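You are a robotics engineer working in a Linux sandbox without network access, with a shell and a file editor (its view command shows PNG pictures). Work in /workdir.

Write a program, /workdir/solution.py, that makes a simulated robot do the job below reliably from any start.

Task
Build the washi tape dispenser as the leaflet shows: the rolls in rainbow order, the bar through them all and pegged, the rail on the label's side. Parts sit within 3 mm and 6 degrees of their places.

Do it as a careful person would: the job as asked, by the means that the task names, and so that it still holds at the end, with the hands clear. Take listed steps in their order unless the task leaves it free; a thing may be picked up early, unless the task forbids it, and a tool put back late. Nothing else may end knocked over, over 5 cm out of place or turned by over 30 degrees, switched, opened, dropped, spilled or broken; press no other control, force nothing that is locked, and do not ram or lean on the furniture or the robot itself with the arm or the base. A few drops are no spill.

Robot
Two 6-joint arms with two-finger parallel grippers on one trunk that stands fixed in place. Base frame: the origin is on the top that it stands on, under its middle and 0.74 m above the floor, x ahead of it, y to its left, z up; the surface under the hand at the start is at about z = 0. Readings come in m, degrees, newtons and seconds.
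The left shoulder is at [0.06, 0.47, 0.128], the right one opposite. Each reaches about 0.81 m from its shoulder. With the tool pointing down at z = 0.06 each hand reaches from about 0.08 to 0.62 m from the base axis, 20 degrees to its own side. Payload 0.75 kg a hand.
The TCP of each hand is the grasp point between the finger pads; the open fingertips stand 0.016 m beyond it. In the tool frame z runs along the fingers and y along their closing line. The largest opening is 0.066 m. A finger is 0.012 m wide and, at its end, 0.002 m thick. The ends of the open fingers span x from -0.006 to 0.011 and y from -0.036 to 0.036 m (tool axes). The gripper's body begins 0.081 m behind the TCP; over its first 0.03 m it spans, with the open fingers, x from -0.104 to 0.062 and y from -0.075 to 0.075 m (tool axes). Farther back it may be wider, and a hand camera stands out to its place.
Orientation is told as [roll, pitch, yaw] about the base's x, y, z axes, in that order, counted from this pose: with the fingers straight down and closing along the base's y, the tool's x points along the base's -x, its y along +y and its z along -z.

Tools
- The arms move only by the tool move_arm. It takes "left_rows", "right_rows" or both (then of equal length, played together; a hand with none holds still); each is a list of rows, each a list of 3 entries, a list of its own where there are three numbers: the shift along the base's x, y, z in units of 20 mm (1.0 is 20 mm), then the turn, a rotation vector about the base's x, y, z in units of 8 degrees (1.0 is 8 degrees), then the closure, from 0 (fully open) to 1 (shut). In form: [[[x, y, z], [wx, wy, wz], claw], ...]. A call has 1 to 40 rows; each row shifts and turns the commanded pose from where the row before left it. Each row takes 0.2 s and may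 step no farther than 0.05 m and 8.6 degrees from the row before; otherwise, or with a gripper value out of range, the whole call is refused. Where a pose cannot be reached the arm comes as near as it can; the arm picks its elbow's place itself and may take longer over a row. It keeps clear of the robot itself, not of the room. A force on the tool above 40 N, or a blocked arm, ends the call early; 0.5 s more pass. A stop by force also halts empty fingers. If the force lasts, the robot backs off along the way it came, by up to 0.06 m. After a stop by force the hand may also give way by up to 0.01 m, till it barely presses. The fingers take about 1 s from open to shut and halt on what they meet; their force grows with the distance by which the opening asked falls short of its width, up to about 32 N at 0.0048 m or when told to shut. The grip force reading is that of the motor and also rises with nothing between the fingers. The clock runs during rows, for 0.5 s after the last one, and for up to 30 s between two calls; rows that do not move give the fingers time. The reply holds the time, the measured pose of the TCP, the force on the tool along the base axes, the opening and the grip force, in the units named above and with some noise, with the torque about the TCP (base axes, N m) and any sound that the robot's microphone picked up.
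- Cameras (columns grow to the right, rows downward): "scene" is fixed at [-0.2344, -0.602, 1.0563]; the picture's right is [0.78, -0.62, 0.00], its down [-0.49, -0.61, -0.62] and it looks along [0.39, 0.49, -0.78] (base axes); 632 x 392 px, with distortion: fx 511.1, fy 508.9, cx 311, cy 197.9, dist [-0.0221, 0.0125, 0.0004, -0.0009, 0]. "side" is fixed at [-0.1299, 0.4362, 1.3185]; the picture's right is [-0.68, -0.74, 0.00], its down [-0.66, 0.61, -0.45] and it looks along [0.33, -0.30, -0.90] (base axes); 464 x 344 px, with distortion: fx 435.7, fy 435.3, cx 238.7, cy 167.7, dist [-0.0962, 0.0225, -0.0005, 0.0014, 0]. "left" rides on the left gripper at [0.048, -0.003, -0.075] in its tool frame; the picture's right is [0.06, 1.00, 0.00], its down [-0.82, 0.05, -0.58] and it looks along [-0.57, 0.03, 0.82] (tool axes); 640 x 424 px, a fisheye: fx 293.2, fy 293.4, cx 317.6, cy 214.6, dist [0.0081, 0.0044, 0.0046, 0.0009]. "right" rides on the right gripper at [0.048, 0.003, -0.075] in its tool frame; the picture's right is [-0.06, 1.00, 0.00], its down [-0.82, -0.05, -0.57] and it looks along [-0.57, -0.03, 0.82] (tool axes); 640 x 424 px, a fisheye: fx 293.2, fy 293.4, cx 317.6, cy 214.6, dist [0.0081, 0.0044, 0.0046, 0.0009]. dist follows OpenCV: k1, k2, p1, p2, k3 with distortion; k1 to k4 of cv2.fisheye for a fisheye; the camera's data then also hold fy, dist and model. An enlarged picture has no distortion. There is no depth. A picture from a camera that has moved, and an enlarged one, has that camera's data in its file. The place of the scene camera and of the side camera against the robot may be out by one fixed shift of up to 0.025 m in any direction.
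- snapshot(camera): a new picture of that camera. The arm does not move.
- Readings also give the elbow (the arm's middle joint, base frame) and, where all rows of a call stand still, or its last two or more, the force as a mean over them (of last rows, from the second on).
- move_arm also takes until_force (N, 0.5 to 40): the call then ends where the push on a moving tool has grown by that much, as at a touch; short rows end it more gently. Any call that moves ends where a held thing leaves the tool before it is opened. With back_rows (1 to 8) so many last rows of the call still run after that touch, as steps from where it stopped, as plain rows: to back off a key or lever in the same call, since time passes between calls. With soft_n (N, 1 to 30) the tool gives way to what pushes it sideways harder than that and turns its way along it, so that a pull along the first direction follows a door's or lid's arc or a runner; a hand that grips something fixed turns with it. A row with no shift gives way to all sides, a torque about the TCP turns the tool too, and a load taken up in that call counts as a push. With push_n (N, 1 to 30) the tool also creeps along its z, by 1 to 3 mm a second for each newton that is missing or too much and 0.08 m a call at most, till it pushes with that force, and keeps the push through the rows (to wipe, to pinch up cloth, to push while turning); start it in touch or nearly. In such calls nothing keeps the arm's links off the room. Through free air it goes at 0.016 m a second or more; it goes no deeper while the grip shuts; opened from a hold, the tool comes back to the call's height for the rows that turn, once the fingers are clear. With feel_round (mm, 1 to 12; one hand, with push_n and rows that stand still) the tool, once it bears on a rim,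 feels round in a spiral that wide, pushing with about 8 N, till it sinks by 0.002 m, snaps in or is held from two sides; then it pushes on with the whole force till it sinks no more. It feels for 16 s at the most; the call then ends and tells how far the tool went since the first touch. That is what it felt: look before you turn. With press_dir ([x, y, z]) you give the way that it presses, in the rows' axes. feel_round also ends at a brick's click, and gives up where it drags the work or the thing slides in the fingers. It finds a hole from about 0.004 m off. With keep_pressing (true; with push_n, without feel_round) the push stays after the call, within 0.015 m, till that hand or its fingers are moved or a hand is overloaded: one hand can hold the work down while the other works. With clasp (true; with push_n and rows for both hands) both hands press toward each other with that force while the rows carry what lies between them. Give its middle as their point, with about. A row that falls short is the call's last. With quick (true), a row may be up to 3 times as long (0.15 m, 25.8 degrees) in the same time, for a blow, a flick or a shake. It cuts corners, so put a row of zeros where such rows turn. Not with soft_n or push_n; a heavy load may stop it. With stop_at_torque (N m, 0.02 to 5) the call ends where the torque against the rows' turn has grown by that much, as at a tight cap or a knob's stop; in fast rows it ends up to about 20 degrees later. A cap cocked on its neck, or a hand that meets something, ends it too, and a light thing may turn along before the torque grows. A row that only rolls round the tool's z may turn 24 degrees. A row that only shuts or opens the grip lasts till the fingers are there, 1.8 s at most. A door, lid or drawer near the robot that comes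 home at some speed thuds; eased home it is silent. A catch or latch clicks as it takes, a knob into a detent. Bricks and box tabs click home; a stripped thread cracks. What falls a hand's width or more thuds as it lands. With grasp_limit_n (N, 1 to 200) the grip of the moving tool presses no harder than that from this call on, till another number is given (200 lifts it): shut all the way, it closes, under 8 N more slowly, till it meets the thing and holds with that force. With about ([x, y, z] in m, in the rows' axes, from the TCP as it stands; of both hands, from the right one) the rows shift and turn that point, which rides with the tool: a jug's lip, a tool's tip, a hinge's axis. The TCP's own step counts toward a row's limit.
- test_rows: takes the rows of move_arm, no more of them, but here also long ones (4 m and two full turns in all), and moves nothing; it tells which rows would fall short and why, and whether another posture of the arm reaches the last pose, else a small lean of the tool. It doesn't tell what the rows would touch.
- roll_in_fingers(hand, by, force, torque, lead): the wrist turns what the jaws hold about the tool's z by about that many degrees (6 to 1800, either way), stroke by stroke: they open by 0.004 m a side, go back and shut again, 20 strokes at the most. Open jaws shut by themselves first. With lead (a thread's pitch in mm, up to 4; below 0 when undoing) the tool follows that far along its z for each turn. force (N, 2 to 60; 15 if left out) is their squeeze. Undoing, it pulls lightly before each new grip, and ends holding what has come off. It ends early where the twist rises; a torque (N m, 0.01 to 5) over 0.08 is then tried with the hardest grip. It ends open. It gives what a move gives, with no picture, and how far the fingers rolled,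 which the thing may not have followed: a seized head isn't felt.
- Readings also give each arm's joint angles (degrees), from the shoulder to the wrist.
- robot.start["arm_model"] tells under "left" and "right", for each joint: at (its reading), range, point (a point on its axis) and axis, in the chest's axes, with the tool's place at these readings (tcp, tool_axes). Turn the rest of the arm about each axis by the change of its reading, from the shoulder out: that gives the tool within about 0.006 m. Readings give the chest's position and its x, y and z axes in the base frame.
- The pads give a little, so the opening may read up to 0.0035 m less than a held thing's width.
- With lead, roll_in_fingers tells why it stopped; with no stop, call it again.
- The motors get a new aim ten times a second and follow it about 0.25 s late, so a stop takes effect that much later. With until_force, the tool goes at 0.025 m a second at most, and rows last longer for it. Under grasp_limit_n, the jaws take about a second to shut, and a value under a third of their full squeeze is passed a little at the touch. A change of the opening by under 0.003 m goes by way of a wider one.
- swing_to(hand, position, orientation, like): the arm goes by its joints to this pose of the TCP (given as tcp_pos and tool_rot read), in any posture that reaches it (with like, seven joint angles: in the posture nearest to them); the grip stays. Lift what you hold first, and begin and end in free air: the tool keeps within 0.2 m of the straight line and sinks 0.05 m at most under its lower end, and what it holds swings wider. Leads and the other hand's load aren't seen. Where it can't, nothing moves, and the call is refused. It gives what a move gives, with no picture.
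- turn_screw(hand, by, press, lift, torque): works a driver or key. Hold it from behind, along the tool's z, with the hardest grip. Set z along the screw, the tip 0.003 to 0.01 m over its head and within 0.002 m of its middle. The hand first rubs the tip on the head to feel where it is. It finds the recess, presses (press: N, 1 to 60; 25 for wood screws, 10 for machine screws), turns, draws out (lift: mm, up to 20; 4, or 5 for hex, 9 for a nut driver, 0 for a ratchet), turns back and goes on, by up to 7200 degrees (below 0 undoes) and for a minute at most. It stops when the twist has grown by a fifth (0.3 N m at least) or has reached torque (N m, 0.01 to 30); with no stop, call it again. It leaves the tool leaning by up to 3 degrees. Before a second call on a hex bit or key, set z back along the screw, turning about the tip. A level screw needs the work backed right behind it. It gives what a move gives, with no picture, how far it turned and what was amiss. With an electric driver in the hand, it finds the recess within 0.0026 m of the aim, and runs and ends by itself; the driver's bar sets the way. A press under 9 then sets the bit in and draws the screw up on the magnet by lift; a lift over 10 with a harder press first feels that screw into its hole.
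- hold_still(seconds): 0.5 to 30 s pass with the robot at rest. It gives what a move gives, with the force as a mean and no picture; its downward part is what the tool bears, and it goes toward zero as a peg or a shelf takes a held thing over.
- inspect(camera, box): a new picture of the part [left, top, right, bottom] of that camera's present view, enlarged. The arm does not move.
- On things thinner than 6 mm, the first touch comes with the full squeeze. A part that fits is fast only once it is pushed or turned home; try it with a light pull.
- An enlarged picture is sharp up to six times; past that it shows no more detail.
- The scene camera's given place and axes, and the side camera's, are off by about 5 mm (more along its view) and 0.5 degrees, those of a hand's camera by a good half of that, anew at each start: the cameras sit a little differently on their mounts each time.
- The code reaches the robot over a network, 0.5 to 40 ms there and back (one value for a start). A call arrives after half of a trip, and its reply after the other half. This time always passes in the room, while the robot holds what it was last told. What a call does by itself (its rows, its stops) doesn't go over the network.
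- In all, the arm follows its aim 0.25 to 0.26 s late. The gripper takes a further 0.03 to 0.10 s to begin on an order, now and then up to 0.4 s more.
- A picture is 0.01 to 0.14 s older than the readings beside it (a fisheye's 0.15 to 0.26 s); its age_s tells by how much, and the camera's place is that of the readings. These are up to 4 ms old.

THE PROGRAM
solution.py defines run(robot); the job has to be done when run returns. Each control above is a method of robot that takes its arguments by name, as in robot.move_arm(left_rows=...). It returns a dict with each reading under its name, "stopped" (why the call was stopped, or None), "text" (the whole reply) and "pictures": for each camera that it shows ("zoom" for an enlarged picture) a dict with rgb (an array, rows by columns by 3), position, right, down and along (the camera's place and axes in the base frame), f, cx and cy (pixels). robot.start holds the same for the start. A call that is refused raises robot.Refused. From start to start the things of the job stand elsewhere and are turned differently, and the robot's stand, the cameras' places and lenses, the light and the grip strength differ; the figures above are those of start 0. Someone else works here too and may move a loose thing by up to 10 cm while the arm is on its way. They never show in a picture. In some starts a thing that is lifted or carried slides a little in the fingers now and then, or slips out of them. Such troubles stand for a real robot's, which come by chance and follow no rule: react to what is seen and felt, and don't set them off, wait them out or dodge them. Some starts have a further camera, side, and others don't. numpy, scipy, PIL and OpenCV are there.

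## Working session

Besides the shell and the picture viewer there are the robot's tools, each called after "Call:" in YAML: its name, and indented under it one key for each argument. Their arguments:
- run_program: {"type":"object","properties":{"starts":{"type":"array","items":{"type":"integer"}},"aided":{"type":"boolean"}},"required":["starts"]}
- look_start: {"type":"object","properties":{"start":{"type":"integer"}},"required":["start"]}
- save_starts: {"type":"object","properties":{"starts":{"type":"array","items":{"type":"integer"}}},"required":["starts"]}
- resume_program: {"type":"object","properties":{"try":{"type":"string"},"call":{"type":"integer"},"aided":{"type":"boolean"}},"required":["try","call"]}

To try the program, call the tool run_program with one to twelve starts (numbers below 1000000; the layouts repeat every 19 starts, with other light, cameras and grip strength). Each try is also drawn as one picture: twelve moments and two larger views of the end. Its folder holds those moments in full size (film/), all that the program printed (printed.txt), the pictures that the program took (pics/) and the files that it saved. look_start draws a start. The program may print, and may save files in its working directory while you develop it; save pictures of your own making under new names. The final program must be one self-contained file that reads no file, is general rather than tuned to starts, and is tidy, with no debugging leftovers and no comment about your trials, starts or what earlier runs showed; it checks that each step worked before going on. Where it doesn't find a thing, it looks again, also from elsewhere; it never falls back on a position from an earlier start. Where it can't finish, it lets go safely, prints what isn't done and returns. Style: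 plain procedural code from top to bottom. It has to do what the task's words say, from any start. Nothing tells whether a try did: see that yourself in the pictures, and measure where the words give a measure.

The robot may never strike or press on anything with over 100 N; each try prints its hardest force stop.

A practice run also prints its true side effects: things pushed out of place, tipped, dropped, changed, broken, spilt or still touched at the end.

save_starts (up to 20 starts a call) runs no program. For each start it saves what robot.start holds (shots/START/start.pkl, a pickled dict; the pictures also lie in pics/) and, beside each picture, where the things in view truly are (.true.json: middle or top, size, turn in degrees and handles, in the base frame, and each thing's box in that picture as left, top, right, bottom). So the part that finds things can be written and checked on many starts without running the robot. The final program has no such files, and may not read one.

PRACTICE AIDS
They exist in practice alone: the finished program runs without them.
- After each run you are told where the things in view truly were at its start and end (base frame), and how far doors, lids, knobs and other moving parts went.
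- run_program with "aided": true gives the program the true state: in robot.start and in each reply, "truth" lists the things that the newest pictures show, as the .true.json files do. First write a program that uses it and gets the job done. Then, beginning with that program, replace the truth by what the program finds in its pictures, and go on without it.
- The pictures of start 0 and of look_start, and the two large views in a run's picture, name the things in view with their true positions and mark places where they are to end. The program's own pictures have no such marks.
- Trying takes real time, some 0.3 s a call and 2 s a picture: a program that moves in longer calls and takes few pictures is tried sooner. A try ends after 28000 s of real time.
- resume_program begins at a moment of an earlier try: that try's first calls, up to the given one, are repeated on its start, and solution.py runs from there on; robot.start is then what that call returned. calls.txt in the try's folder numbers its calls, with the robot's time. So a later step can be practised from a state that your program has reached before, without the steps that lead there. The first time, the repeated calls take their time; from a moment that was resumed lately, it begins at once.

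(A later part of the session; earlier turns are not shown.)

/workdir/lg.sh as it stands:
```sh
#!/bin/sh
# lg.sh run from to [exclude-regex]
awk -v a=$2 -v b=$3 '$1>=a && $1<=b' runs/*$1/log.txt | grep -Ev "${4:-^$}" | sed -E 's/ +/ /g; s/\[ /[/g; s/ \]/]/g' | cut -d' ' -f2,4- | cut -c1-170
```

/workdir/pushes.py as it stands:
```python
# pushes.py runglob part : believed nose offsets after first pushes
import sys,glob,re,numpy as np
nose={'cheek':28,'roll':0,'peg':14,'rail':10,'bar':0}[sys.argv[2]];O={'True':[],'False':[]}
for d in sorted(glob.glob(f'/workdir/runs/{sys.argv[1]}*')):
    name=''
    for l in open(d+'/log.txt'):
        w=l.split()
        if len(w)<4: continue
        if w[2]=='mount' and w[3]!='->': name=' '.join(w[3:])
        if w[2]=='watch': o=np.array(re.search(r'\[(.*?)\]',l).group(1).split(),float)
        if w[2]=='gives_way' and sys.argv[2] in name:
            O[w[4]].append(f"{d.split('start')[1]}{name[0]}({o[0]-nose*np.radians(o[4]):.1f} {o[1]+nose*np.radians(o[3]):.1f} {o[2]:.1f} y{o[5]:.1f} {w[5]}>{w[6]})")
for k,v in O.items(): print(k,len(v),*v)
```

View /workdir/v/a.png

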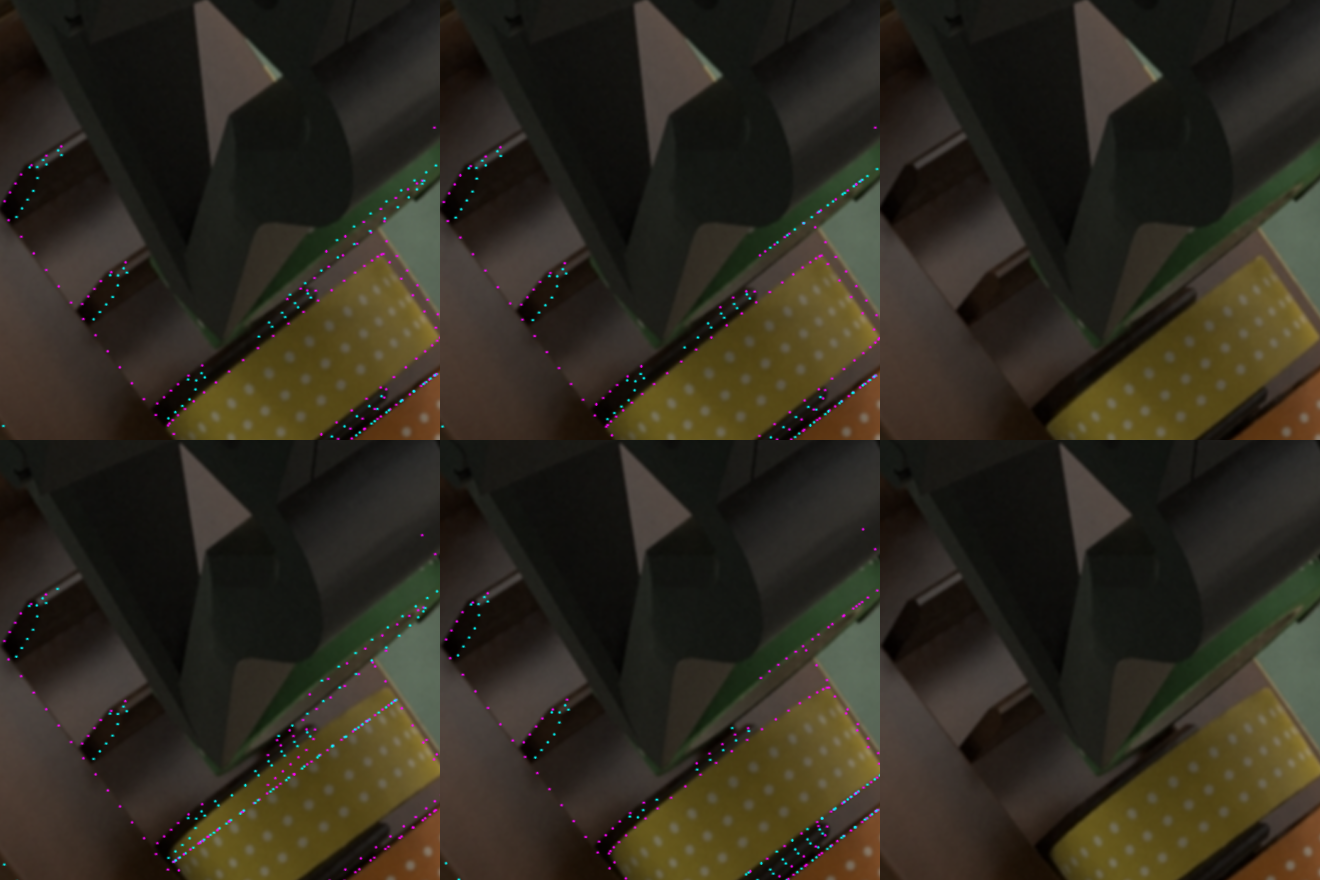

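```bash
cd /workdir && cat ed.py | head -30; cat src/h_plan.py; ./lg.sh 022_start40 700 790 'see base|see .* holder|wiggle [0-9]' | cut -c1-170 | head -90
```

```text
import re,glob
def _f(key):
    return glob.glob(f'/workdir/src/{key}*.py')[0]
def sub(key,old,new):
    p=_f(key);s=open(p).read();assert s.count(old)==1,(s.count(old),old);open(p,'w').write(s.replace(old,new))
def put(text,key=None,after=None):
    """replaces (or adds) each top-level def in text"""
    for part in re.split(r'\n\n\n(?=def )',text.strip('\n')):
        name=re.match(r'def (\w+)',part).group(1)
        for p in sorted(glob.glob('/workdir/src/*.py')):
            s=open(p).read();m=re.search(r'^def %s\(.*?(?=\n\n\n|\n*\Z)'%name,s,re.S|re.M)
            if m: open(p,'w').write(s[:m.start()]+part+s[m.end():]);break
        else:
            for p in sorted(glob.glob('/workdir/src/*.py')) if after else []:
                s=open(p).read();m=re.search(r'^def %s\(.*?(?=\n\n\n|\n*\Z)'%after,s,re.S|re.M)
                if m: open(p,'w').write(s[:m.end()]+'\n\n\n'+part+s[m.end():]);break
            else: open(_f(key),'a').write('\n\n'+part+'\n')
        after=name
def drop(*names):
    for name in names:
        for p in sorted(glob.glob('/workdir/src/*.py')):
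            s=open(p).read();m=re.search(r'\n\n\ndef %s\(.*?(?=\n\n\n|\n*\Z)'%name,s,re.S)
            if m: open(p,'w').write(s[:m.start()]+s[m.end():]);break
        else: assert 0,name
def show(*names):
    s=''.join(open(p).read() for p in sorted(glob.glob('/workdir/src/*.py')))
    for name in names: print(re.search(r'^def %s\(.*?(?=\n\n\n|\n*\Z)'%name,s,re.S|re.M).group(0)+'\n')
if __name__=='__main__':
    import sys;show(*sys.argv[1:])


# ---------------------------------------------------------------- planning ways, views and grips

STANDOFF, LIFT = 70.0, 65.0


def obstacles(job, *but):
    things = [thing for thing in found_things(job) if not any(thing is each for each in but)]
    return [(thing.shape, world(thing)) for thing in things] + [*job.fixtures.values(), (WALL, shift())]


def body_of(arm, q):
    """The hand, the forearm and the load of an arm at these joint readings."""
    T = forward(arm, q + arm.offset)[0] @ arm.tool.T
    forearm = T @ shift(z=-HAND) @ turn(Z, -q[5] / DEG) @ turn(Y, -q[4] / DEG)
    return hand_at(T, arm.width) + [(FOREARM_TUBE, forearm)] + ([(arm.held.shape, T @ arm.held.T)] if arm.held else [])


def room_for(bodies, others):
    return clearance(bodies, others, min(FAR, lowest(bodies)))


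def detours(arm, start, end):
    """Lists of postures to go by, the shorter ones first."""
    up, home = np.array([0, -12, -4, 0, 0, 0]) * DEG, home_joints(arm)
    yield []
    for k in (1, 2):
        yield [(start + end) / 2 + k * up]
        yield [start + k * up, end + k * up]
    yield [start + up, home, end + up]
    for offsets in np.random.default_rng(0).normal(size=(60, 2, 6)) * [10, 12, 12, 15, 15, 25] * DEG:
        yield list(np.linspace(start, end, 7)[[1, 5]] + 1.5 * up + offsets)


def route(job, arm, end, margin=22):
    """A path of joint readings to a posture that keeps a margin from all things, but for its ends; or None."""
    other = other_arm(job, arm)
    others = obstacles(job, arm.held, other.held) + body_of(other, other.q)
    ends = [(q, room_for(body_of(arm, q), others) - 2) for q in (arm.q, end)]

    def is_free(q):
        least = min(margin, *(room + 2.3 * margin * np.abs(q - at).max() for at, room in ends))
        return room_for(body_of(arm, q), others) > least

    for detour in detours(arm, arm.q, end):
        corners = [arm.q, *(np.clip(q, JOINT_LOW, JOINT_HIGH) for q in detour), end]
        legs = list(zip(corners, corners[1:]))
        if all(is_free(q) for a, b in legs for q in joint_line(arm, a, b, 20)):
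            return [q for a, b in legs for q in joint_line(arm, a, b) + [b]][:-1]
    return None


def travel(job, arm, end):
    path = route(job, arm, end) or route(job, arm, end, 8)
    if path is None:
        raise Setback(f'the {arm.side} arm has no free way')
    follow(job, (arm, path))


def posture_costs(q):
    room = joint_room(q)
    return np.where(room > 1, np.maximum(18 - room, 0) ** 2 / 70, np.inf)


def cheapest(costs, count):
    """The indices of the lowest finite costs."""
    order = np.argsort(costs, axis=None, kind='stable')[:count]
    return [np.unravel_index(k, costs.shape) for k in order if np.isfinite(costs.flat[k])]


VIEWPOINTS = np.array([turn(Z, bearing) @ turn(Y, 90 + slope) @ shift(z=-distance) @ turn(Z, roll) @ turn(X, -22)
                       for distance in (150, 190, 240, 300, 380, 470) for bearing in range(0, 360, 20)
                       for slope in (25, 38, 52, 68) for roll in range(0, 360, 45)])


def viewpoint(job, arms, points, sides, distance, tried=(), busy=(), screens=()):
    """One of the arms and a posture from which its camera sees the points well: from about that distance, from
    one of the wished sides but none that an eye has tried, clear of the busy bodies and past the screens,
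    which stand for the other hand where it is going to be. None if there is none."""
    cameras, offsets, rated = shift(*points.mean(0)) @ VIEWPOINTS, VIEWPOINTS[:, :3, 3], []
    wish = (np.abs(np.linalg.norm(offsets, axis=1) - distance) / 110
            - 4 * (unit(offsets) @ unit(np.array(sides)).T).max(1)
            + sum(3 * (unit(offsets) @ unit(eye - points.mean(0)) > 0.85) for eye in tried))
    for arm in arms:
        other = other_arm(job, arm)
        others = obstacles(job, other.held) + body_of(other, other.q) + [*busy]
        hiding = obstacles(job, other.held) + (screens or body_of(other, other.q))
        q = joints_to(arm, cameras @ inverse(arm.camera.T))
        costs = wish + posture_costs(q) + 0.2 * np.abs(q - arm.q).max(1)
        clear = (k for k in cheapest(costs, 1200) if room_for(body_of(arm, q[k]), others) > 28)
        for k in itertools.islice(clear, 60):
            back = inverse(cameras[k])
            seen = unblocked(apply(back, points), [(shape, back @ T, 4 if shape is PALM else -0.5) for shape, T in hiding])
            seen &= apply(back, points) @ (0, 1, 0.85) > 0
            rated.append(Record(cost=costs[k] - 8 * seen.mean(), arm=arm, q=q[k]))
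    rated.sort(key=lambda each: each.cost)
    return next((each for each in rated[:3] + rated[3::4] if route(job, each.arm, each.q)), None)


def crowding(tool, grip, way, others, floor):
    """The cost of how near a hand comes to other things at a grip, on its way there and with its load."""
    fingers = fingers_at(tool, opening_for(grip)) + fingers_at(tool, grip.width)
    if lowest(fingers) < floor - 0.5 or lowest([(PALM, tool)]) < 10:
        return np.inf
    carried = [shift(*way * k) @ tool for k in np.linspace(0, 1, int(np.linalg.norm(way) / 45) + 2)[1:]]
    near = clearance(fingers + [finger for T in carried for finger in fingers_at(T, grip.width)], others, 8)
    if near < -0.7:
        return np.inf
    far = clearance([(PALM, T) for T in [tool, tool @ shift(z=-STANDOFF), *carried]], others, 24)
    grazing = max(1.2 - near, floor + 0.7 - lowest(fingers), 0)
    return (8 - near) ** 2 / 16 + (24 - far) ** 2 / 60 + 6 * grazing if far > 7 else np.inf


def shoulder_cost(job, tool):
    """The cost of how near the open hand comes to the zones round the shoulders that the robot keeps it out of."""
    room = clearance(hand_at(tool, OPENING), [(SHOULDER_ZONE, shift(*arm.shoulder[:2])) for arm in job.arms], 22)
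    return (22 - room) ** 2 / 40 if room > 0 else np.inf


def hold_costs(job, thing, grips, poses, way):
    """For each arm, pose of a thing and grip, the cost of holding it there and carrying it along a way."""
    tools = np.array(poses)[:, None] @ np.array([grip.T for grip in grips])
    lean, costs = np.arccos(np.clip(-tools[..., 2, 2], -1, 1)) / DEG, []
    for arm in job.arms:
        q = joints_to(arm, np.array([tools, shift(*way) @ tools, tools @ shift(z=-STANDOFF)]))
        fit = (lean < 70) & (np.abs(tools[..., 2, 1]) < 0.6) & (np.abs(q - q[0]).max((0, -1)) < 60 * DEG)
        costs.append(np.where(fit, posture_costs(q).max(0), np.inf))
    costs = np.array(costs) + (lean / 40) ** 2 + 5 * np.abs(tools[..., 2, 1]) + [grip.cost for grip in grips]
    others, floor, known = obstacles(job, thing), min(lowest([(thing.shape, poses[0])]), 0), {}
    for k, n in np.argwhere(np.isfinite(costs).any(0)):
        key = (tools[k, n].round(2) + 0.0).tobytes()
        if key not in known:
            known[key] = crowding(tools[k, n], grips[n], way, others, floor) + shoulder_cost(job, tools[k, n])
        costs[:, k, n] += known[key]
    return costs


def placing_costs(job, step, grips):
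    """For each way in, arm, way round of the part and grip, the cost of putting a part in its place."""
    part, costs = step.part, []
    for way in step.ways:
        start, end = (shift(*along_base(step, way * out)) @ seat_of(step) for out in (step.start, max(step.end, 0)))
        blocked = np.inf if clearance([(part.shape, start)], obstacles(job, part)) < 2 else 0
        costs.append(hold_costs(job, part, grips, end @ np.array(part.same), (start - end)[:3, 3]) + blocked)
    return np.array(costs)


def handover_costs(given, taken):
    """A guess at how well each of some grips can hand a part over to each of others."""
    def apart(depth, first=0, second=0):
        return cdist(*([apply(grip.T, (3, s * grip.width / 2, depth)) for grip in grips]
                       for grips, s in ((given, first), (taken, second))))

    angle = np.arccos(np.clip(np.inner(*([grip.T[:3, 2] for grip in grips] for grips in (given, taken))), -1, 1)) / DEG
    pads = np.min([apart(10, *sides) for sides in itertools.product(BOTH, BOTH)], 0)
    knuckles, palms = apart(-40), apart(-100)
    costs = 4 + (np.maximum(angle - 110, 0) / 25) ** 2 + (np.maximum(185 - palms, 0) / 25) ** 2
    return np.where((pads > 13) & (knuckles > 60) & (palms > 130), costs + np.maximum(25 - pads, 0) / 4, np.inf)


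MEETINGS = np.array([shift(x, y, z) @ turn(Y, back) @ turn(X, over) @ turn(Z, skew)
                     for x in (190, 260, 330) for y in (-70, 0, 70) for z in (120, 170, 230)
                     for back in (-25, 0, 25, 50, 75) for over in (-20, 0, 20) for skew in (-20, 0, 20)])


def meeting(job, part, giver, given, taken, room):
    """The giver's joint readings at which the other hand can take a part from it. None if there are none."""
    if clearance(hand_at(given.T, opening_for(given)) + fingers_at(given.T, given.width),
                 hand_at(taken.T, opening_for(taken)) + fingers_at(taken.T, taken.width), 5) < room:
        return None
    if clearance([(PALM, given.T)], [(PALM, taken.T)]) < 15:
        return None
    left, right = (taken.T, given.T) if giver.number else (given.T, taken.T)
    y = unit(apply(left, -HAND * Z) - apply(right, -HAND * Z))
    z = unit(np.cross(y, np.cross(y, left[:3, 2] + right[:3, 2] + 0.01 * left[:3, 0])))
    poses = MEETINGS @ inverse(pose(np.c_[np.cross(y, z), y, z], (given.T[:3, 3] + taken.T[:3, 3]) / 2))
    q = np.array([joints_to(arm, poses @ grip.T @ shift(z=-back))
                  for arm, grip in ((giver, given), (other_arm(job, giver), taken)) for back in (0, STANDOFF)])
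    others = obstacles(job, part)
    for k in cheapest(2 * posture_costs(q).max(0) + MEETINGS[:, 2, 3] / 100 + 0.3 * np.abs(q[..., 3]).max(0), 80):
        hands = [body for grip in (given, taken) for back in (0, STANDOFF)
                 for body in hand_at(poses[k] @ grip.T @ shift(z=-back), OPENING)]
        if room_for(hands + [(part.shape, poses[k])], others) > 28:
            return q[0][k]
    return None


def grip_values(job, step):
    """For none, one and two handovers to come, each arm and each grip: the cost of getting the part placed."""
    values, pairs = [placing_costs(job, step, step.part.grips).min((0, 2))], handover_costs(*[step.part.grips] * 2)
    for _ in range(2):
        values.append((pairs + values[-1][::-1, None]).min(2) + [grip.cost for grip in step.part.grips])
    return np.array(values)


def next_handover(job, part, giver, given, values, room=2.5):
    """The best grip for the other hand, given the values still open, and the giver's posture for it, or None."""
    taker = other_arm(job, giver)
    for left, n in cheapest(handover_costs([given], part.grips) + values[:, taker.number], 40):
        q = meeting(job, part, giver, given, part.grips[n], room)
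        if q is not None and (left == 0 or next_handover(job, part, taker, part.grips[n], values[:left])):
            return part.grips[n], q
    return None


def first_grip(job, part, values, way):
    """The arm and the grip to pick a part up with: one that leads to its place, or else any.
    Grips like those that were tried in vain come last."""
    picks = hold_costs(job, part, part.grips, [world(part)], way)[:, 0]
    for tool in part.tried:
        picks += [4 * np.less(gap(tool, world(part) @ grip.T), (15, 25)).all() for grip in part.grips]
    leading = ((a, n) for left, a, n in cheapest(values + picks, 60)
               if left == 0 or next_handover(job, part, job.arms[a], part.grips[n], values[:left]))
    for a, n in itertools.chain(leading, cheapest(picks, 1)):
        return job.arms[a], part.grips[n]
    miss_thing(job, part)
    raise Setback(f'no hand can get at the {part.name}')


def resting_place(job, arm):
    """A pose for what a hand holds on a free spot of the table, between the arms if that can be.
    If the grip allows none in which it lies firm, one in which it just touches will do."""
    part, others = arm.held, obstacles(job, arm.held)
    spots = np.array(list(itertools.product(range(100, 560, 40), range(-560, 561, 40))))
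    spots = [spot for spot in spots[np.argsort(np.linalg.norm(spots - (260, 0), axis=1))]
             if clearance([(PEG, shift(*spot))], others) >= FAR]
    firm = [rest @ same for rest, _, _ in part.rests[:2] for same in part.same + part.twins]
    for attitudes, spot in itertools.product((firm, [turn(Y, 180) @ pose(part.T[:3, :3])]), spots[:60]):
        poses = np.array([shift(*spot, 1.5 - lowest([(part.shape, T)])) @ turn(Z, yaw) @ T
                          for T in attitudes for yaw in range(0, 360, 30)])
        for k, _ in cheapest(hold_costs(job, part, [present_grip(arm)], poses, Z * LIFT)[arm.number], 12):
            if clearance([(part.shape, poses[k])], others) >= FAR:
                return poses[k]
    raise Setback(f'there is no room to lay the {part.name} down')
700 slide -> [0.5 0. 0.5 -0. -0.1 0.2] 
703 see first peg r702:s0.91 c0.74 L29 d0.2/0.3
703 see first peg l703:-
703 watch -> [0.1 -0.7 18.9 -0.1 0. 0.] [True, None] 
704 post_watcher -> [174.4 42.9 252.6] 
706 see first peg r706:s0.92 c0.76 L27 d0.1/0.3
706 check_hold -> w11.6 off[0.4 -0. -0.2 -0.6 0.2 -0.1] 
709 see first peg r708:s0.92 c0.78 L27 d0.1/0.4
709 see first peg l709:-
709 watch -> [-0.5 -0.2 17.9 -0.1 0.4 0.] [True, None] 
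710 settle -> [0. -0.1 -1. -0.3 -0. 0.2] 
713 see first peg r712:s0.92 c0.80 L27 d0.1/0.5
713 see first peg l713:-
713 watch -> [-0.1 0. 18.4 -0. 0.4 0.] [True, None] 
716 see first peg r715:s0.91 c0.77 L27 d0.1/0.4
716 see first peg l716:-
716 watch -> [0. 0. 18.9 -0.1 0.4 0.] [True, None] 
718 settle -> [-0.3 -0.2 -0.6 -0.8 0. 0.1] 
721 see first peg r720:s0.92 c0.79 L27 d0.1/0.5
721 see first peg l721:-
721 watch -> [0.1 0.3 13.6 0.2 0.8 0.] [True, None] 
722 slide -> [0.1 0.5 0.9 -0.1 -0.1 0.1] 
725 see first peg r724:s0.92 c0.80 L27 d0.1/0.5
725 see first peg l725:-
725 watch -> [0.2 -0.2 11.1 -0. 0.2 0.] [True, None] 
725 gives_way -> True 10 11.1 [0. 0. 0.] 
726 slide -> [0.6 0. -1.3 -0.3 -0.2 0.1] 
729 see first peg r728:s0.91 c0.74 L27 d0.1/0.5
729 see first peg l729:-
729 watch -> [-0.4 0.2 2. -0.1 0.2 0.] [True, None] 
729 gives_way -> True 3.5 2.0 [0. 0. 0.] 
731 slide -> [-1.2 -0.7 0.2 0. 0.1 -0.] 
734 see first peg r733:s0.92 c0.92 L29 d0.2/0.8
734 see first peg l734:s0.94 c0.92 L19 d0.2/1.2
734 watch -> [-0.7 -0.5 -0.5 3.4 -0.4 0.] 
734 mount -> DONE first peg [20s]
734 look_over 
740 see blue roll l737:s0.46 c0.61 L117 d0.5/0.8 r740:s0.61 c0.95 L99 d4.0/0.7
740 see violet roll l737:s0.40 c0.44 L104 d0.8/0.3 r740:s0.42 c0.87 L77 d3.0/0.7
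740 see second cheek l737:s0.62 c0.65 L98 d1.5/2.7 r740:s0.24 c0.49 L140 d1.6/0.7
740 see first cheek l737:s0.85 c0.78 L107 d0.2/0.3 r740:s0.88 c0.85 L105 d1.2/0.2
740 see second cheek l737:s0.69 c0.66 L98 d0.6/1.1 r740:s0.25 c0.49 L140 d1.9/0.8
740 see red roll l737:s0.88 c0.94 L106 d0.8/0.5 r740:s0.93 c0.96 L119 d1.1/0.7
740 see orange roll l737:s0.88 c0.90 L107 d0.7/0.2 r740:s0.94 c0.94 L108 d0.9/0.2
740 see yellow roll l737:s0.90 c0.94 L114 d0.5/1.5 r740:s0.91 c0.97 L126 d1.4/1.9
740 see green roll l737:s0.92 c0.97 L115 d0.2/0.1 r740:s0.84 c0.92 L117 d1.5/0.6
740 see blue roll l737:s0.51 c0.61 L117 d0.4/0.6 r740:s0.64 c0.93 L101 d3.0/0.7
740 see violet roll l737:s0.41 c0.43 L107 d0.7/0.2 r740:s0.38 c0.73 L95 d3.1/0.5
740 see bar l737:- r740:s0.77 c0.61 L67 d1.4/1.0
740 see first peg l737:s0.79 c0.79 L25 d0.2/0.5 r740:s0.93 c0.92 L28 d0.3/0.5
740 look_over -> 
0 cheek True [-1. -0. -0.3 -0. -2.8 0.1]
0 cheek True [-1. 0.9 0.3 0.9 0.4 -3.1]
0 roll True [-0.3 0.2 0.3 0.3 1.7 0.]
0 roll True [-0.1 1. 0.4 -0.2 0.3 0.]
0 roll True [0.2 0.1 0.5 -0.1 -1.8 0.]
0 roll True [-0.1 -0.2 0. 0. -1.7 0.]
0 roll True [-0.7 -0.5 -1.3 -1.6 9.9 -0.]
0 roll False [0.2 -0.8 -0.1 0.1 -0.2 0.]
0 True [-4.5 -1.1 0.2 1. -0.1 -1.2]
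0 peg True [-0.3 -1. -0.1 1.1 0.2 0.] 
740 mount violet roll
743 see violet roll l743:s0.42 c0.74 L107 d2.0/1.8
746 see violet roll l746:s0.39 c0.51 L85 d4.2/0.4
746 SETBACK the violet roll is not where it was
750 mount violet roll
750 search violet roll
756 see bar rest l753:s0.73 c0.61 L476 d3.0/0.5 r756:-
756 see rail l753:s0.93 c0.96 L234 d1.5/0.3 r756:-
756 see second peg l753:s0.00 c0.00 L79 d0.0/0.0 r756:s0.00 c0.00 L72 d0.0/0.0
756 find -> violet roll [130.4 48.7 53.7] z[-0.4 0.9 -0.3] 
756 find -> second peg [450.4 203.7 3.2] z[-0.1 -1. 0.] 
759 see violet roll r759:s0.94 c0.96 L126 d5.3/12.8
762 see violet roll l762:s0.36 c0.24 L119 d1.3/3.4
765 see violet roll r765:s0.92 c0.95 L121 d0.6/1.2
765 first_grip -> 
766 take_hold right violet roll pad[0. 0. 0.] z[-0.9 0. 0.5] y[-0. -1. -0.] q[78.8 38.8 74.3 11.6 51.4 -32.8]
769 see violet roll r769:s0.94 c0.98 L132 d0.6/0.7
769 see yellow roll r769:s0.93 c0.95 L64 d0.3/1.0
769 see green roll r769:s0.86 c0.88 L100 d0.5/0.4
769 see blue roll r769:s0.54 c0.85 L101 d1.4/1.3
769 see bar r769:-
769 see second cheek r769:s0.21 c0.64 L143 d0.4/0.2
770 slide -> [-0.7 0.2 -2.8 -0.1 0.3 -0.1] 
772 see violet roll r772:s0.94 c0.97 L131 d0.3/1.8
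773 slide -> [0.1 -0.5 -0.9 -0.4 0.2 0.2] 
774 take_hold -> width 40.8 
774 fit_in right pad[0.1 0. -0.4] z[-0.9 0. 0.5] y[-0. -1. -0.] q[76.7 91.4 63.2 162.7 127.2 16.2]
775 post_watcher -> [14.7 -185.1 167.6] 
775 pass_gate 17
```

```bash
cd /workdir && cat exp/sab.py; python3 ed.py make_job | head -60; grep -n "PEG" src/b_parts.py; ./lg.sh 022_start40 540 590 'see base|see .* holder|wiggle [0-9]' | cut -c1-150 | head -50; ./py pushes.py 018 peg | cut -c1-700; ls runs | tail -8
```

```text
# sabotage: first peg of odd-x starts misses; the bar is shifted before the rail
SAB=Record(pop=0,creep=0)
_gives_way=gives_way
def gives_way(job,step,arms,gate,out,aside):
    if step.part.name=='first peg' and not SAB.pop:
        SAB.pop=1;log('SABOTAGE pop');a=np.array([-4.5,0,0])
        slide(job,arms[0],tool_for(step,19));slide(job,arms[0],tool_for(step,19,a));slide(job,arms[0],tool_for(step,4,a),4,free=False)
        step.sway=(2,2,0);wiggle(job,step,arms[0],4,a);step.sway=(0,0,0);slide(job,arms[0],tool_for(step,19,a),free=False)
        return False
    return _gives_way(job,step,arms,gate,out,aside)
_centre=centre_bar
def centre_bar(job,pegs):
    if job.things['rail'].seated and not SAB.creep:
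        SAB.creep=1;log('SABOTAGE creep')
        for p in pegs: p.part.T=shift(2.7)@p.part.seat
    _centre(job,pegs)
def make_job(robot):
    start = robot.start
    job = Record(robot=robot, reading=start, cov=np.zeros((0, 0)), frames=[], arms=[], things={},
                 palette=make_palette(), fixtures={'mast': (MAST, shift())})
    for side in ('left', 'right'):
        shoulder = 1000 * np.add(start['arm_model'][side]['point'][1], start['chest position'])
        T = read_pose(start, side)
        arm = add_frame(job, np.diag(np.array([1.2, 1.2, 1.2, 2.5, 2.5, 2.5]) * DEG) ** 2, side=side, parent=None,
                        shoulder=shoulder, offset=np.zeros(6), width=OPENING, claw=0.0, drag=np.zeros((2, 6)),
                        lens=start['pictures'][side], table=None, held=None, grip=None, way_out=None,
                        number=len(job.arms))
        arm.q, arm.aim = joints_for(arm, T), T
        arm.tool = add_frame(job, BEND, parent=arm, T=shift())
        arm.camera = add_frame(job, spread(3, 0.25), parent=arm.tool, T=inverse(T) @ camera_pose(arm.lens))
        job.arms.append(arm)
        job.fixtures[side] = (SHOULDER, shift(*shoulder[:2]))
    for name, kind in kinds_of_things().items():
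        job.things[name] = add_frame(job, 0, name=name, parent=None, T=shift(), seat=shift(), found=False,
                                     known=False, astray=False, seated=False, tried=[], **vars(kind))
    return job

23:PEG = make_shape([turned((6.4, 0), (6.4, 10.8), (4, 13), corners=24),
101:        PEG, 'brass', [(T, 0.5, 3) for T in (shift(z=6.5) @ over, shift(z=13) @ turn(Y, 180), shift(z=14))],
540 settle -> [-1.5 -0.7 -1.1 0. 0.2 0.1] 
540 pass_gate 14
541 slide -> [-1.3 -0.1 -2. -0.4 0.2 0.5] 
544 see first peg r543:s0.89 c0.64 L26 d0.1/0.4
544 see first peg l544:-
544 watch -> [0.4 1.5 16.2 0.2 0.3 0.] [True, None] 
545 post_watcher -> [13.3 -171.3 94.7] 
547 see first peg r547:s0.88 c0.60 L26 d0.1/0.5
547 check_hold -> w11.6 off[3.6 -0. 3.6 -124.4 -0.3 130.] 
550 see first peg r549:s0.89 c0.63 L26 d0.1/0.5
550 see first peg l550:s0.91 c0.86 L33 d0.7/0.3
550 watch -> [-0.4 1. 15.5 0.2 0.7 0.] 
553 settle -> [-0.6 0.2 -0. -0.5 0.3 -0.3] 
556 see first peg r555:s0.80 c0.83 L27 d1.0/2.0
556 see first peg l556:s0.91 c0.83 L33 d0.5/1.4
556 watch -> [0.6 0. 19.4 -0. 0.7 -0.] 
559 see first peg r558:s0.90 c0.62 L26 d0.3/0.4
559 see first peg l559:s0.91 c0.86 L33 d0.2/0.6
559 watch -> [0.6 -0.1 19.6 0.1 0.4 -0.] 
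560 settle -> [-0.3 -0.3 -1. -1.1 0.2 -0.5] 
563 see first peg r562:s0.89 c0.62 L26 d0.0/0.1
563 see first peg l563:s0.91 c0.85 L28 d0.3/0.3
563 watch -> [0.1 0.1 13.4 0.4 0.9 -0.] 
566 settle -> [0.6 0.2 0.2 -0.6 0.2 -0.6] 
566 SABOTAGE pop
567 slide -> [-0.7 -0.2 0.3 -0. 0.2 0.2] 
568 slide -> [-0.4 -0.6 0.8 -0. 0.2 0.1] 
569 slide -> [0.7 2.3 5.1 0.8 0.3 -0.3] 
570 wiggle -> 8.9 
571 slide -> [1.1 1.7 1.5 0.3 0. -0.3] 
571 gives_way -> False 10 20.6 [0. 0. 0.] 
572 slide -> [0.5 1.1 -0.2 0.2 0. -0.2] 
573 post_watcher -> [14.6 -172.2 88.7] 
576 see first peg r575:s0.93 c0.88 L26 d2.7/7.1
576 see first peg l576:s0.91 c0.83 L23 d1.3/9.1
576 watch -> [-0.9 -0.8 19.6 0.1 11.9 -0.] 
586 settle -> [0.6 -0.3 -0.6 -9.9 -2.1 -0.1] 
589 see green roll r588:s0.48 c0.74 L53 d2.6/0.5 l589:s0.72 c0.95 L42 d0.1/0.7
589 see first peg r588:s0.93 c0.88 L31 d0.1/1.4
589 see first peg l589:s0.89 c0.82 L31 d0.7/0.8
589 watch -> [1.5 -0.5 18.2 0.9 10.9 -0.] 
True 21 39f(-0.4 -1.6 3.0 y-0.0 3.5>3.0) 39f(-0.5 0.7 3.4 y0.0 3.5>3.5) 39s(-1.8 -3.1 6.9 y0.0 3.5>6.9) 39s(-0.1 -1.3 7.6 y0.0 3.5>7.6) 39s(-0.3 -0.5 3.4 y0.0 3.5>3.4) 40f(-0.6 1.4 2.2 y0.0 3.5>2.3) 40s(0.2 -0.4 1.6 y0.0 3.5>1.7) 45f(0.4 -0.4 7.9 y-0.0 3.5>8.0) 45s(0.4 0.0 1.6 y0.0 3.5>1.8) 46f(0.5 0.5 2.3 y0.0 3.5>2.3) 46s(-0.1 0.6 1.7 y0.0 3.5>1.7) 49f(1.9 -1.2 3.0 y0.0 3.5>3.1) 49s(-3.6 -0.8 1.8 y0.0 3.5>1.9) 51f(3.8 -0.9 2.0 y-0.0 3.5>2.5) 51s(-0.2 -0.7 2.0 y0.0 3.5>2.0) 52f(0.1 -0.1 3.5 y-0.0 3.5>3.6) 52s(-0.5 0.7 3.1 y-0.0 3.5>3.2) 53f(-0.2 -0.1 3.3 y-0.0 3.5>3.3) 53s(0.6 -0.7 3.4 y-0.0 3.5>3.5) 56f(-0.0 -0.0 1.8 y-0.0 3.5>1.9) 56s(-0.9 -0.9 2.8 y0.0 3.5>2.9)
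False 2 39f(1.4 -4.6 12.1 y-0.0 3.5>12.2) 39s(-0.9 -1.2 7.9 y0.0 3.5>8.0)
020_start43
021_start42
021_start43
021_start49
022_start40
022_start42
022_start43
022_start44
```

```bash
cd /workdir && cat dev.py build.sh; cat anom.py; sed -n 1,105p src/b_parts.py
```

```text
import glob,sys,pickle,time
import os
for f in sorted(glob.glob('/workdir/%s/*.py'%os.environ.get('SRC','src'))): exec(compile(open(f).read(),f,'exec'))
from PIL import Image
from mont import mont
from data import load,rgb
np.set_printoptions(precision=2,suppress=True,linewidth=200)
def draw_edges(job,view,things=None,scale=1,crop=None,gain=1):
    im=cv2.resize(np.uint8(np.clip(view.rgb*gain,0,255)),None,fx=scale,fy=scale,interpolation=cv2.INTER_CUBIC)
    for th in things if things is not None else found_things(job):
        e=visible_edges(view,th,relative(job,th,view.arm.camera)[0],blockers_of(job,view,th) if th.at is not None else [])
        for u,s in zip(e.pixels,e.outline): cv2.circle(im,tuple(np.round(((u+.5)*scale-.5)*16).astype(int).tolist()),10,(255,0,255) if s else (0,255,255),-1,cv2.LINE_AA,4)
    return im
def old_job(d):
    n=int(d.split('start')[1]);start=pickle.load(open(f'/workdir/shots/{n}/start.pkl','rb'))
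    job=make_job(Record(start=start));L=[l for l in load(d) if l['cam'] in('left','right')];V=[]
    for l in L:
        for a in job.arms: a.q=joints_for(a,read_pose(l['read'],a.side))
        v=make_view(job,job.arms[l['cam']=='right'],dict(l['pic'],rgb=rgb(l)));v.l=l;V.append(v)
    for a in job.arms: a.table=table_tone([v for v in V if v.arm is a])
    return job,V
def old_attend(job,v):
    for a,q in zip(job.arms,v.joints): set_joints(job,a,q);a.width=1000*v.l['read'][a.side+'_gripper_width']
def calls(d):
    out=[];f=open(d+'/calls.pkl','rb')
    while True:
        try: out.append(pickle.load(f))
        except Exception: return out
def picfile(d,C,i): return sorted(glob.glob(d+'/pics/*_zoom.png'),key=lambda f:int(f.split('/')[-1].split('_')[0]))[sum(c[0]=='inspect' for c in C[:i])]
def picture(d,C,i): return dict(C[i][2]['pictures']['zoom'],rgb=np.array(Image.open(picfile(d,C,i)).convert('RGB')))
def survey_job(d):
    C=calls(d);job=make_job(Record(start=C[0][2]));V=[];job.truth={}
    for i,(n,kw,r) in enumerate(C):
        if len(V)>19: break
        if n=='move_arm': take_reading(job,r)
        if n=='inspect':
            V.append(make_view(job,job.arms[kw['camera']=='right'],picture(d,C,i)));V[-1].reading=job.reading;V[-1].n=i
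        for t in r.get('truth') or []: job.truth[t['name'],tuple(t['centre'])]=t
    for a in job.arms: a.table=table_tone([v for v in V[:16] if v.arm is a])
    return job,V
TN={'roll':'dotted tape roll','holder':None,'bar':'spindle bar','cheek':'end cheek','rail':'notched rail','base':'dispenser base','rest':None,'peg':'lock peg','leaflet':None}
def truth_of(truths,th):
    name=TN[th.name.split()[-1]] or th.name;p=apply(world(th),th.shape.middle)
    c=[t for t in truths if t['name']==name]
    if not c: return None,None
    t=min(c,key=lambda t:np.linalg.norm(np.array(t['centre'])*1000-p));return t,p-np.array(t['centre'])*1000
def snap(job):
    ix={id(f):k for k,f in enumerate(job.frames)}
    return np.float32(job.cov),[{k:(ix.get(id(v)) if k in('parent','held') else v) for k,v in vars(f).items() if k in('T','parent','held','q','offset','width','table','found','known','astray','sag','grip','claw')} for f in job.frames],job.fixtures.get('leaflet',(0,None))[1]
def s6(v): return np.r_[v[:3],v[3:]/DEG]
def unsnap(job,st):
    job.cov=np.float64(st[0]);job.cov+=1e-6*np.diag(np.diag(job.cov))
    for f,d in zip(job.frames,st[1]): vars(f).update({k:(None if v is None else job.frames[v]) if k in('parent','held') else v for k,v in d.items()})
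    if st[2] is not None: job.fixtures['leaflet']=(LEAFLET,st[2])
class Run:
    def __init__(s,d):
        s.d=d=sorted(glob.glob(f'/workdir/runs/*{d}'))[-1];s.C=calls(d);s.S={};f=open(d+'/states.pkl','rb')
        while True:
            try: n,st=pickle.load(f);s.S[n]=st
            except Exception: break
        s.job=make_job(Record(start=s.C[0][2]));s.steps=steps_of(s.job)
    def at(s,n):
        unsnap(s.job,s.S[n]);s.job.reading=[c[2] for c in s.C[:n] if c[0]!='inspect'][-1]
        return s.job,make_view(s.job,s.job.arms[s.C[n][1]['camera']=='right'],picture(s.d,s.C,n))
#!/bin/sh
# build.sh [extra files]: concatenates the sources
cd /workdir; cat src/*.py "$@" > solution.py
# anom.py runglob : seated parts that left their seat (truth), final offsets, things moved
from dev import *
for d in sorted(glob.glob(f'/workdir/runs/{sys.argv[1]}*')):
    C=calls(d);base=None;seated=set();ev={};first={};last={};fin={}
    for i,(n,kw,r) in enumerate(C):
        T=r.get('truth') or [];base=next((t for t in T if 'base' in t['name']),base)
        for t in T:
            nm=t['name'].split()[-1]
            if nm in('holder','rest','leaflet','base'): first.setdefault(t['name'],t);last[t['name']]=t;continue
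            if not any('base' in t['name'] for t in T): continue
            p=apply(turn(Z,-base['yaw']),1000*np.subtract(t['centre'],[*base['centre'][:2],0]))
            if nm in('bar','rail'):
                fin[nm]=p
                z={'bar':38,'rail':63}[nm]
                if abs(p[0])<3 and abs(p[2]-z)<1.1: seated.add(nm)
                elif nm=='bar' and nm in seated and (p[2]>z+2.5): ev.setdefault(nm,[]).append((i,round(p[2])))
    print(d.split('/')[-1],{k:(v[0],v[-1],len(v)) for k,v in ev.items()},{k:v.round(1).tolist() for k,v in fin.items()},[(k,round(1000*np.linalg.norm(np.subtract(t['centre'],last[k]['centre']))),last[k]['yaw']-t['yaw']) for k,t in first.items() if np.linalg.norm(np.subtract(t['centre'],last[k]['centre']))>.003])


# ---------------------------------------------------------------- the things of the job (mm)

RAINBOW = ('red', 'orange', 'yellow', 'green', 'blue', 'violet')
BOTH = (-1, 1)
HALF_TURNS = [turn(axis, 180) for axis in (X, Y, Z)]

POCKET_PITCH, CHEEK_X, HOLE_X = 19.15, 66.2, 79.1
BASE = make_shape(
    [block((-85, 85), (-39.8, 39.8), (7.4, 8))]
    + [block((-59, 59), (17.6 * s, 39.8 * s), (8, 19)) for s in BOTH]
    + [block((a * s, b * s), (-39.8, 39.8), (8, 23)) for s in BOTH for a, b in ((59, 61.7), (70.7, 85))]
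    + [block((61.7 * s, 70.7 * s), (30.6 * t, 39.8 * t), (8, 23)) for s in BOTH for t in BOTH]
    + [np.vstack([block((-1.45, 1.45), (-14, 14), (8, 25.5)), block((-0.4, 0.4), (-14, 14), [29])])
       + X * k * POCKET_PITCH for k in range(-3, 4)])
CHEEK = make_shape(
    [block((-4, 4), (-30, 30), (-28.4, 20.8))] + [block((-4, 4), y, (20.8, 28.9)) for y in ((-30, -25.3), (-20, 30))],
    [(block([4 * s], (-7, 7), (-3.7, 6.4))[[0, 1, 3, 2]], X * s) for s in BOTH], pitch=2)
ROLL = make_shape([turned((21, -7.5), (21, 7.5), corners=48)], [(circle(16, 7.5 * s), Z * s) for s in BOTH])
BAR = make_shape([np.vstack([block((-85.6, 85.6), (-5.9, 5.9), (-3.9, 3.9)), block((-91, 91), (-3.8, 3.8), (-2.1, 2.1))])],
                 [(circle(3.1, 3.9 * t, 16, (HOLE_X * s, 0)), Z * t) for s in BOTH for t in BOTH], pitch=2)
PEG = make_shape([turned((6.4, 0), (6.4, 10.8), (4, 13), corners=24),
                  turned((2.35, 0), (2.35, -10.4), (1.1, -14), corners=24)], pitch=1.5)
RAIL = make_shape([block((-80, 80), (-2, 2), (-5, 10))]
                  + [block(x, (-2, 2), (-10, -5)) for x in ((-80, -71), (-61.7, 61.7), (71, 80))])
BAR_REST = make_shape([block((-70, 70), (-45, 45), (0, 6))]
                      + [block((40 * s, 50 * s), y, (6, 13.8)) for s in BOTH for y in ((-40, -12), (15.7, 23.5), (28.5, 36.5))])
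PARTS_HOLDER = make_shape([block((-105, 105), (-35, 35), (0, 6))]
                          + [block(x, (-35, 35), (6, 22)) for x in ((-105, -80), (-70, -25), (-15, 105))])
ROLL_HOLDER = make_shape([block((-150, 150), (-30, 30), (0, 7))]
                         + [block((-150, 150), (15 * s, 30 * s), (7, 14)) for s in BOTH], pitch=5)
LEAFLET = make_shape([np.vstack([block((-210, 210), (-96, 96), [0]), block((-210, 210), [0], [265])])], pitch=10)
WALL = make_shape([block((690, 800), (-900, 900), (0, 900))], pitch=900)

# Each material's colour as ln(R/G), ln(B/G) and ln(G), less the table's: the means, then the deviations.
MATERIALS = {
    'table': ((0, 0, -0.15), (0.04, 0.045, 0.4)),
    'black': ((0.13, 0.15, -1.5), (0.07, 0.08, 0.5)),
    'white': ((0.17, 0.13, 0.3), (0.06, 0.06, 0.35)),
    'dark wood': ((0.44, -0.08, -0.98), (0.13, 0.12, 0.42)),
    'light wood': ((0.32, -0.18, 0.05), (0.07, 0.08, 0.4)),
    'brass': ((0.37, -0.65, -0.15), (0.12, 0.3, 0.5)),
    'red': ((0.94, 0.01, -0.6), (0.18, 0.1, 0.45)),
    'orange': ((0.6, -0.54, -0.15), (0.11, 0.19, 0.42)),
    'yellow': ((0.3, -0.66, 0.13), (0.06, 0.2, 0.42)),
    'green': ((-0.23, -0.32, -0.08), (0.12, 0.11, 0.45)),
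    'blue': ((-0.19, 0.52, -0.3), (0.17, 0.15, 0.45)),
    'violet': ((0.44, 0.6, -0.52), (0.1, 0.17, 0.45)),
}


def make_kind(shape, material, rests, grips=(), same=(), twins=(), yaws=180, top_only=False, home=None):
    """rests: how it may lie, as (pose, doubt in height, doubt in tilt); same, twins: turns that leave it quite
    or nearly alike; yaws: the turn about the vertical after which it looks alike; home: its holder."""
    grips = [grip for grip in grips if clearance(fingers_at(grip.T, grip.width + 3), [(shape, shift())], 1) > 0.8]
    return Record(shape=shape, material=material, rests=rests, grips=grips, same=[shift(), *same], twins=[*twins],
                  yaws=yaws, top_only=top_only, home=home, is_part=len(rests) > 1, is_round=len(same) > 4,
                  rough=spread(0.1, 0.1) if grips else spread(1.5, 0.7))


def grips_round(axis, point, width, short, cost=0.0, spins=(0,)):
    """Tool poses that close along an axis through a point, from all sides; the pads stay short of the point."""
    across = pose(np.c_[np.roll(axis, -1), axis, np.roll(axis, 1)], point)
    return [Record(T=turn(Z, spin) @ across @ turn(Y, side) @ turn(Z, flip) @ shift(z=-short) @ inverse(PADS),
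                   width=width, cost=cost) for spin in spins for side in range(0, 360, 15) for flip in (0, 180)]


def kinds_of_things():
    over, flat, spins = turn(Y, 90), [(shift(), 0.1, 0.1)], range(0, 180, 15)
    all_round = [turn(Z, a) for a in range(0, 360, 15)]
    kinds = {'base': make_kind(BASE, 'dark wood', flat, grips_round(X, (0, 0, 23), 41.2, 0))}
    roll = make_kind(
        ROLL, None, [(shift(z=29) @ over, 1, 1.5), (shift(z=21), 3, 3)]
        + [(shift(z=26) @ turn(Y, 35 * s), 4, 20) for s in BOTH],
        grips_round(Y, (0, 0, 0), 42, 0, 0, spins) + grips_round(Y, (0, 0, 0), 42, 3.5, 3, spins)
        + grips_round(Z, (0, 0, 0), 15, 19.5, 3),
        same=all_round[1:] + [T @ HALF_TURNS[0] for T in all_round], home='roll holder')
    kinds |= {colour + ' roll': Record(**vars(roll) | {'material': colour}) for colour in RAINBOW}
    kinds['roll holder'] = make_kind(ROLL_HOLDER, 'light wood', flat, top_only=True)
    kinds['bar'] = make_kind(
        BAR, 'light wood', [(T, 0.3, 0.3) for T in (shift(z=18), shift(z=4), shift(z=6) @ turn(X, 90))],
        [grip for x in (-83, -30, 30, 83) for grip in grips_round(Y, (x, 0, 0), 12, 0)]
        + grips_round(Y, (0, 0, 0), 12, 3) + grips_round(Z, (0, 0, 0), 8, 2, 1), same=HALF_TURNS, home='bar rest')
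    for grip in kinds['bar'].grips:
        camera_looks_away = grip.T[0, 0] * grip.T[0, 3] < -40
        grip.cost += 4 * camera_looks_away
    kinds['first cheek'] = kinds['second cheek'] = make_kind(
        CHEEK, 'light wood', [(shift(z=35), 1, 1), (shift(z=4) @ over, 0.3, 0.5)]
        + [(shift(z=22) @ turn(Y, 55 * s), 8, 15) for s in BOTH],
        grips_round(X, (0, 0, 0), 8, 18) + grips_round(Y, (0, 0, 0), 60, 3, 4) + grips_round(Z, (0, 0, 0), 58, 3, 3),
        twins=[turn(X, a) @ turn(Z, b) for a in (0, 90, 180, 270) for b in (0, 180)][1:], home='parts holder')
    kinds['parts holder'] = make_kind(PARTS_HOLDER, 'dark wood', flat, twins=HALF_TURNS[2:])
    kinds['bar rest'] = make_kind(BAR_REST, 'dark wood', flat, twins=HALF_TURNS[2:])
    kinds['rail'] = make_kind(
        RAIL, 'white', [(shift(z=16), 0.3, 1), (shift(z=2) @ turn(X, 90), 0.2, 0.2)],
        [grip for x in (-27, 0, 27)
         for grip in grips_round(Y, (x, 0, 0), 4, 1, abs(x) / 15) + grips_round(Z, (x, 0, 0), 20, 4.7, 3)],
        same=HALF_TURNS[2:], twins=HALF_TURNS[:1], top_only=True, home='bar rest')
    kinds['first peg'] = kinds['second peg'] = make_kind(
        PEG, 'brass', [(T, 0.5, 3) for T in (shift(z=6.5) @ over, shift(z=13) @ turn(Y, 180), shift(z=14))],
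        grips_round(Y, (0, 0, 6.5), 13, 3.5, 0, spins) + grips_round(Y, (0, 0, -9), 5, 2.5, 1, spins)
        + grips_round(Z, (0, 0, -0.5), 27, 3.5, 4),
        same=all_round[1:], yaws=360)
    return kinds
```

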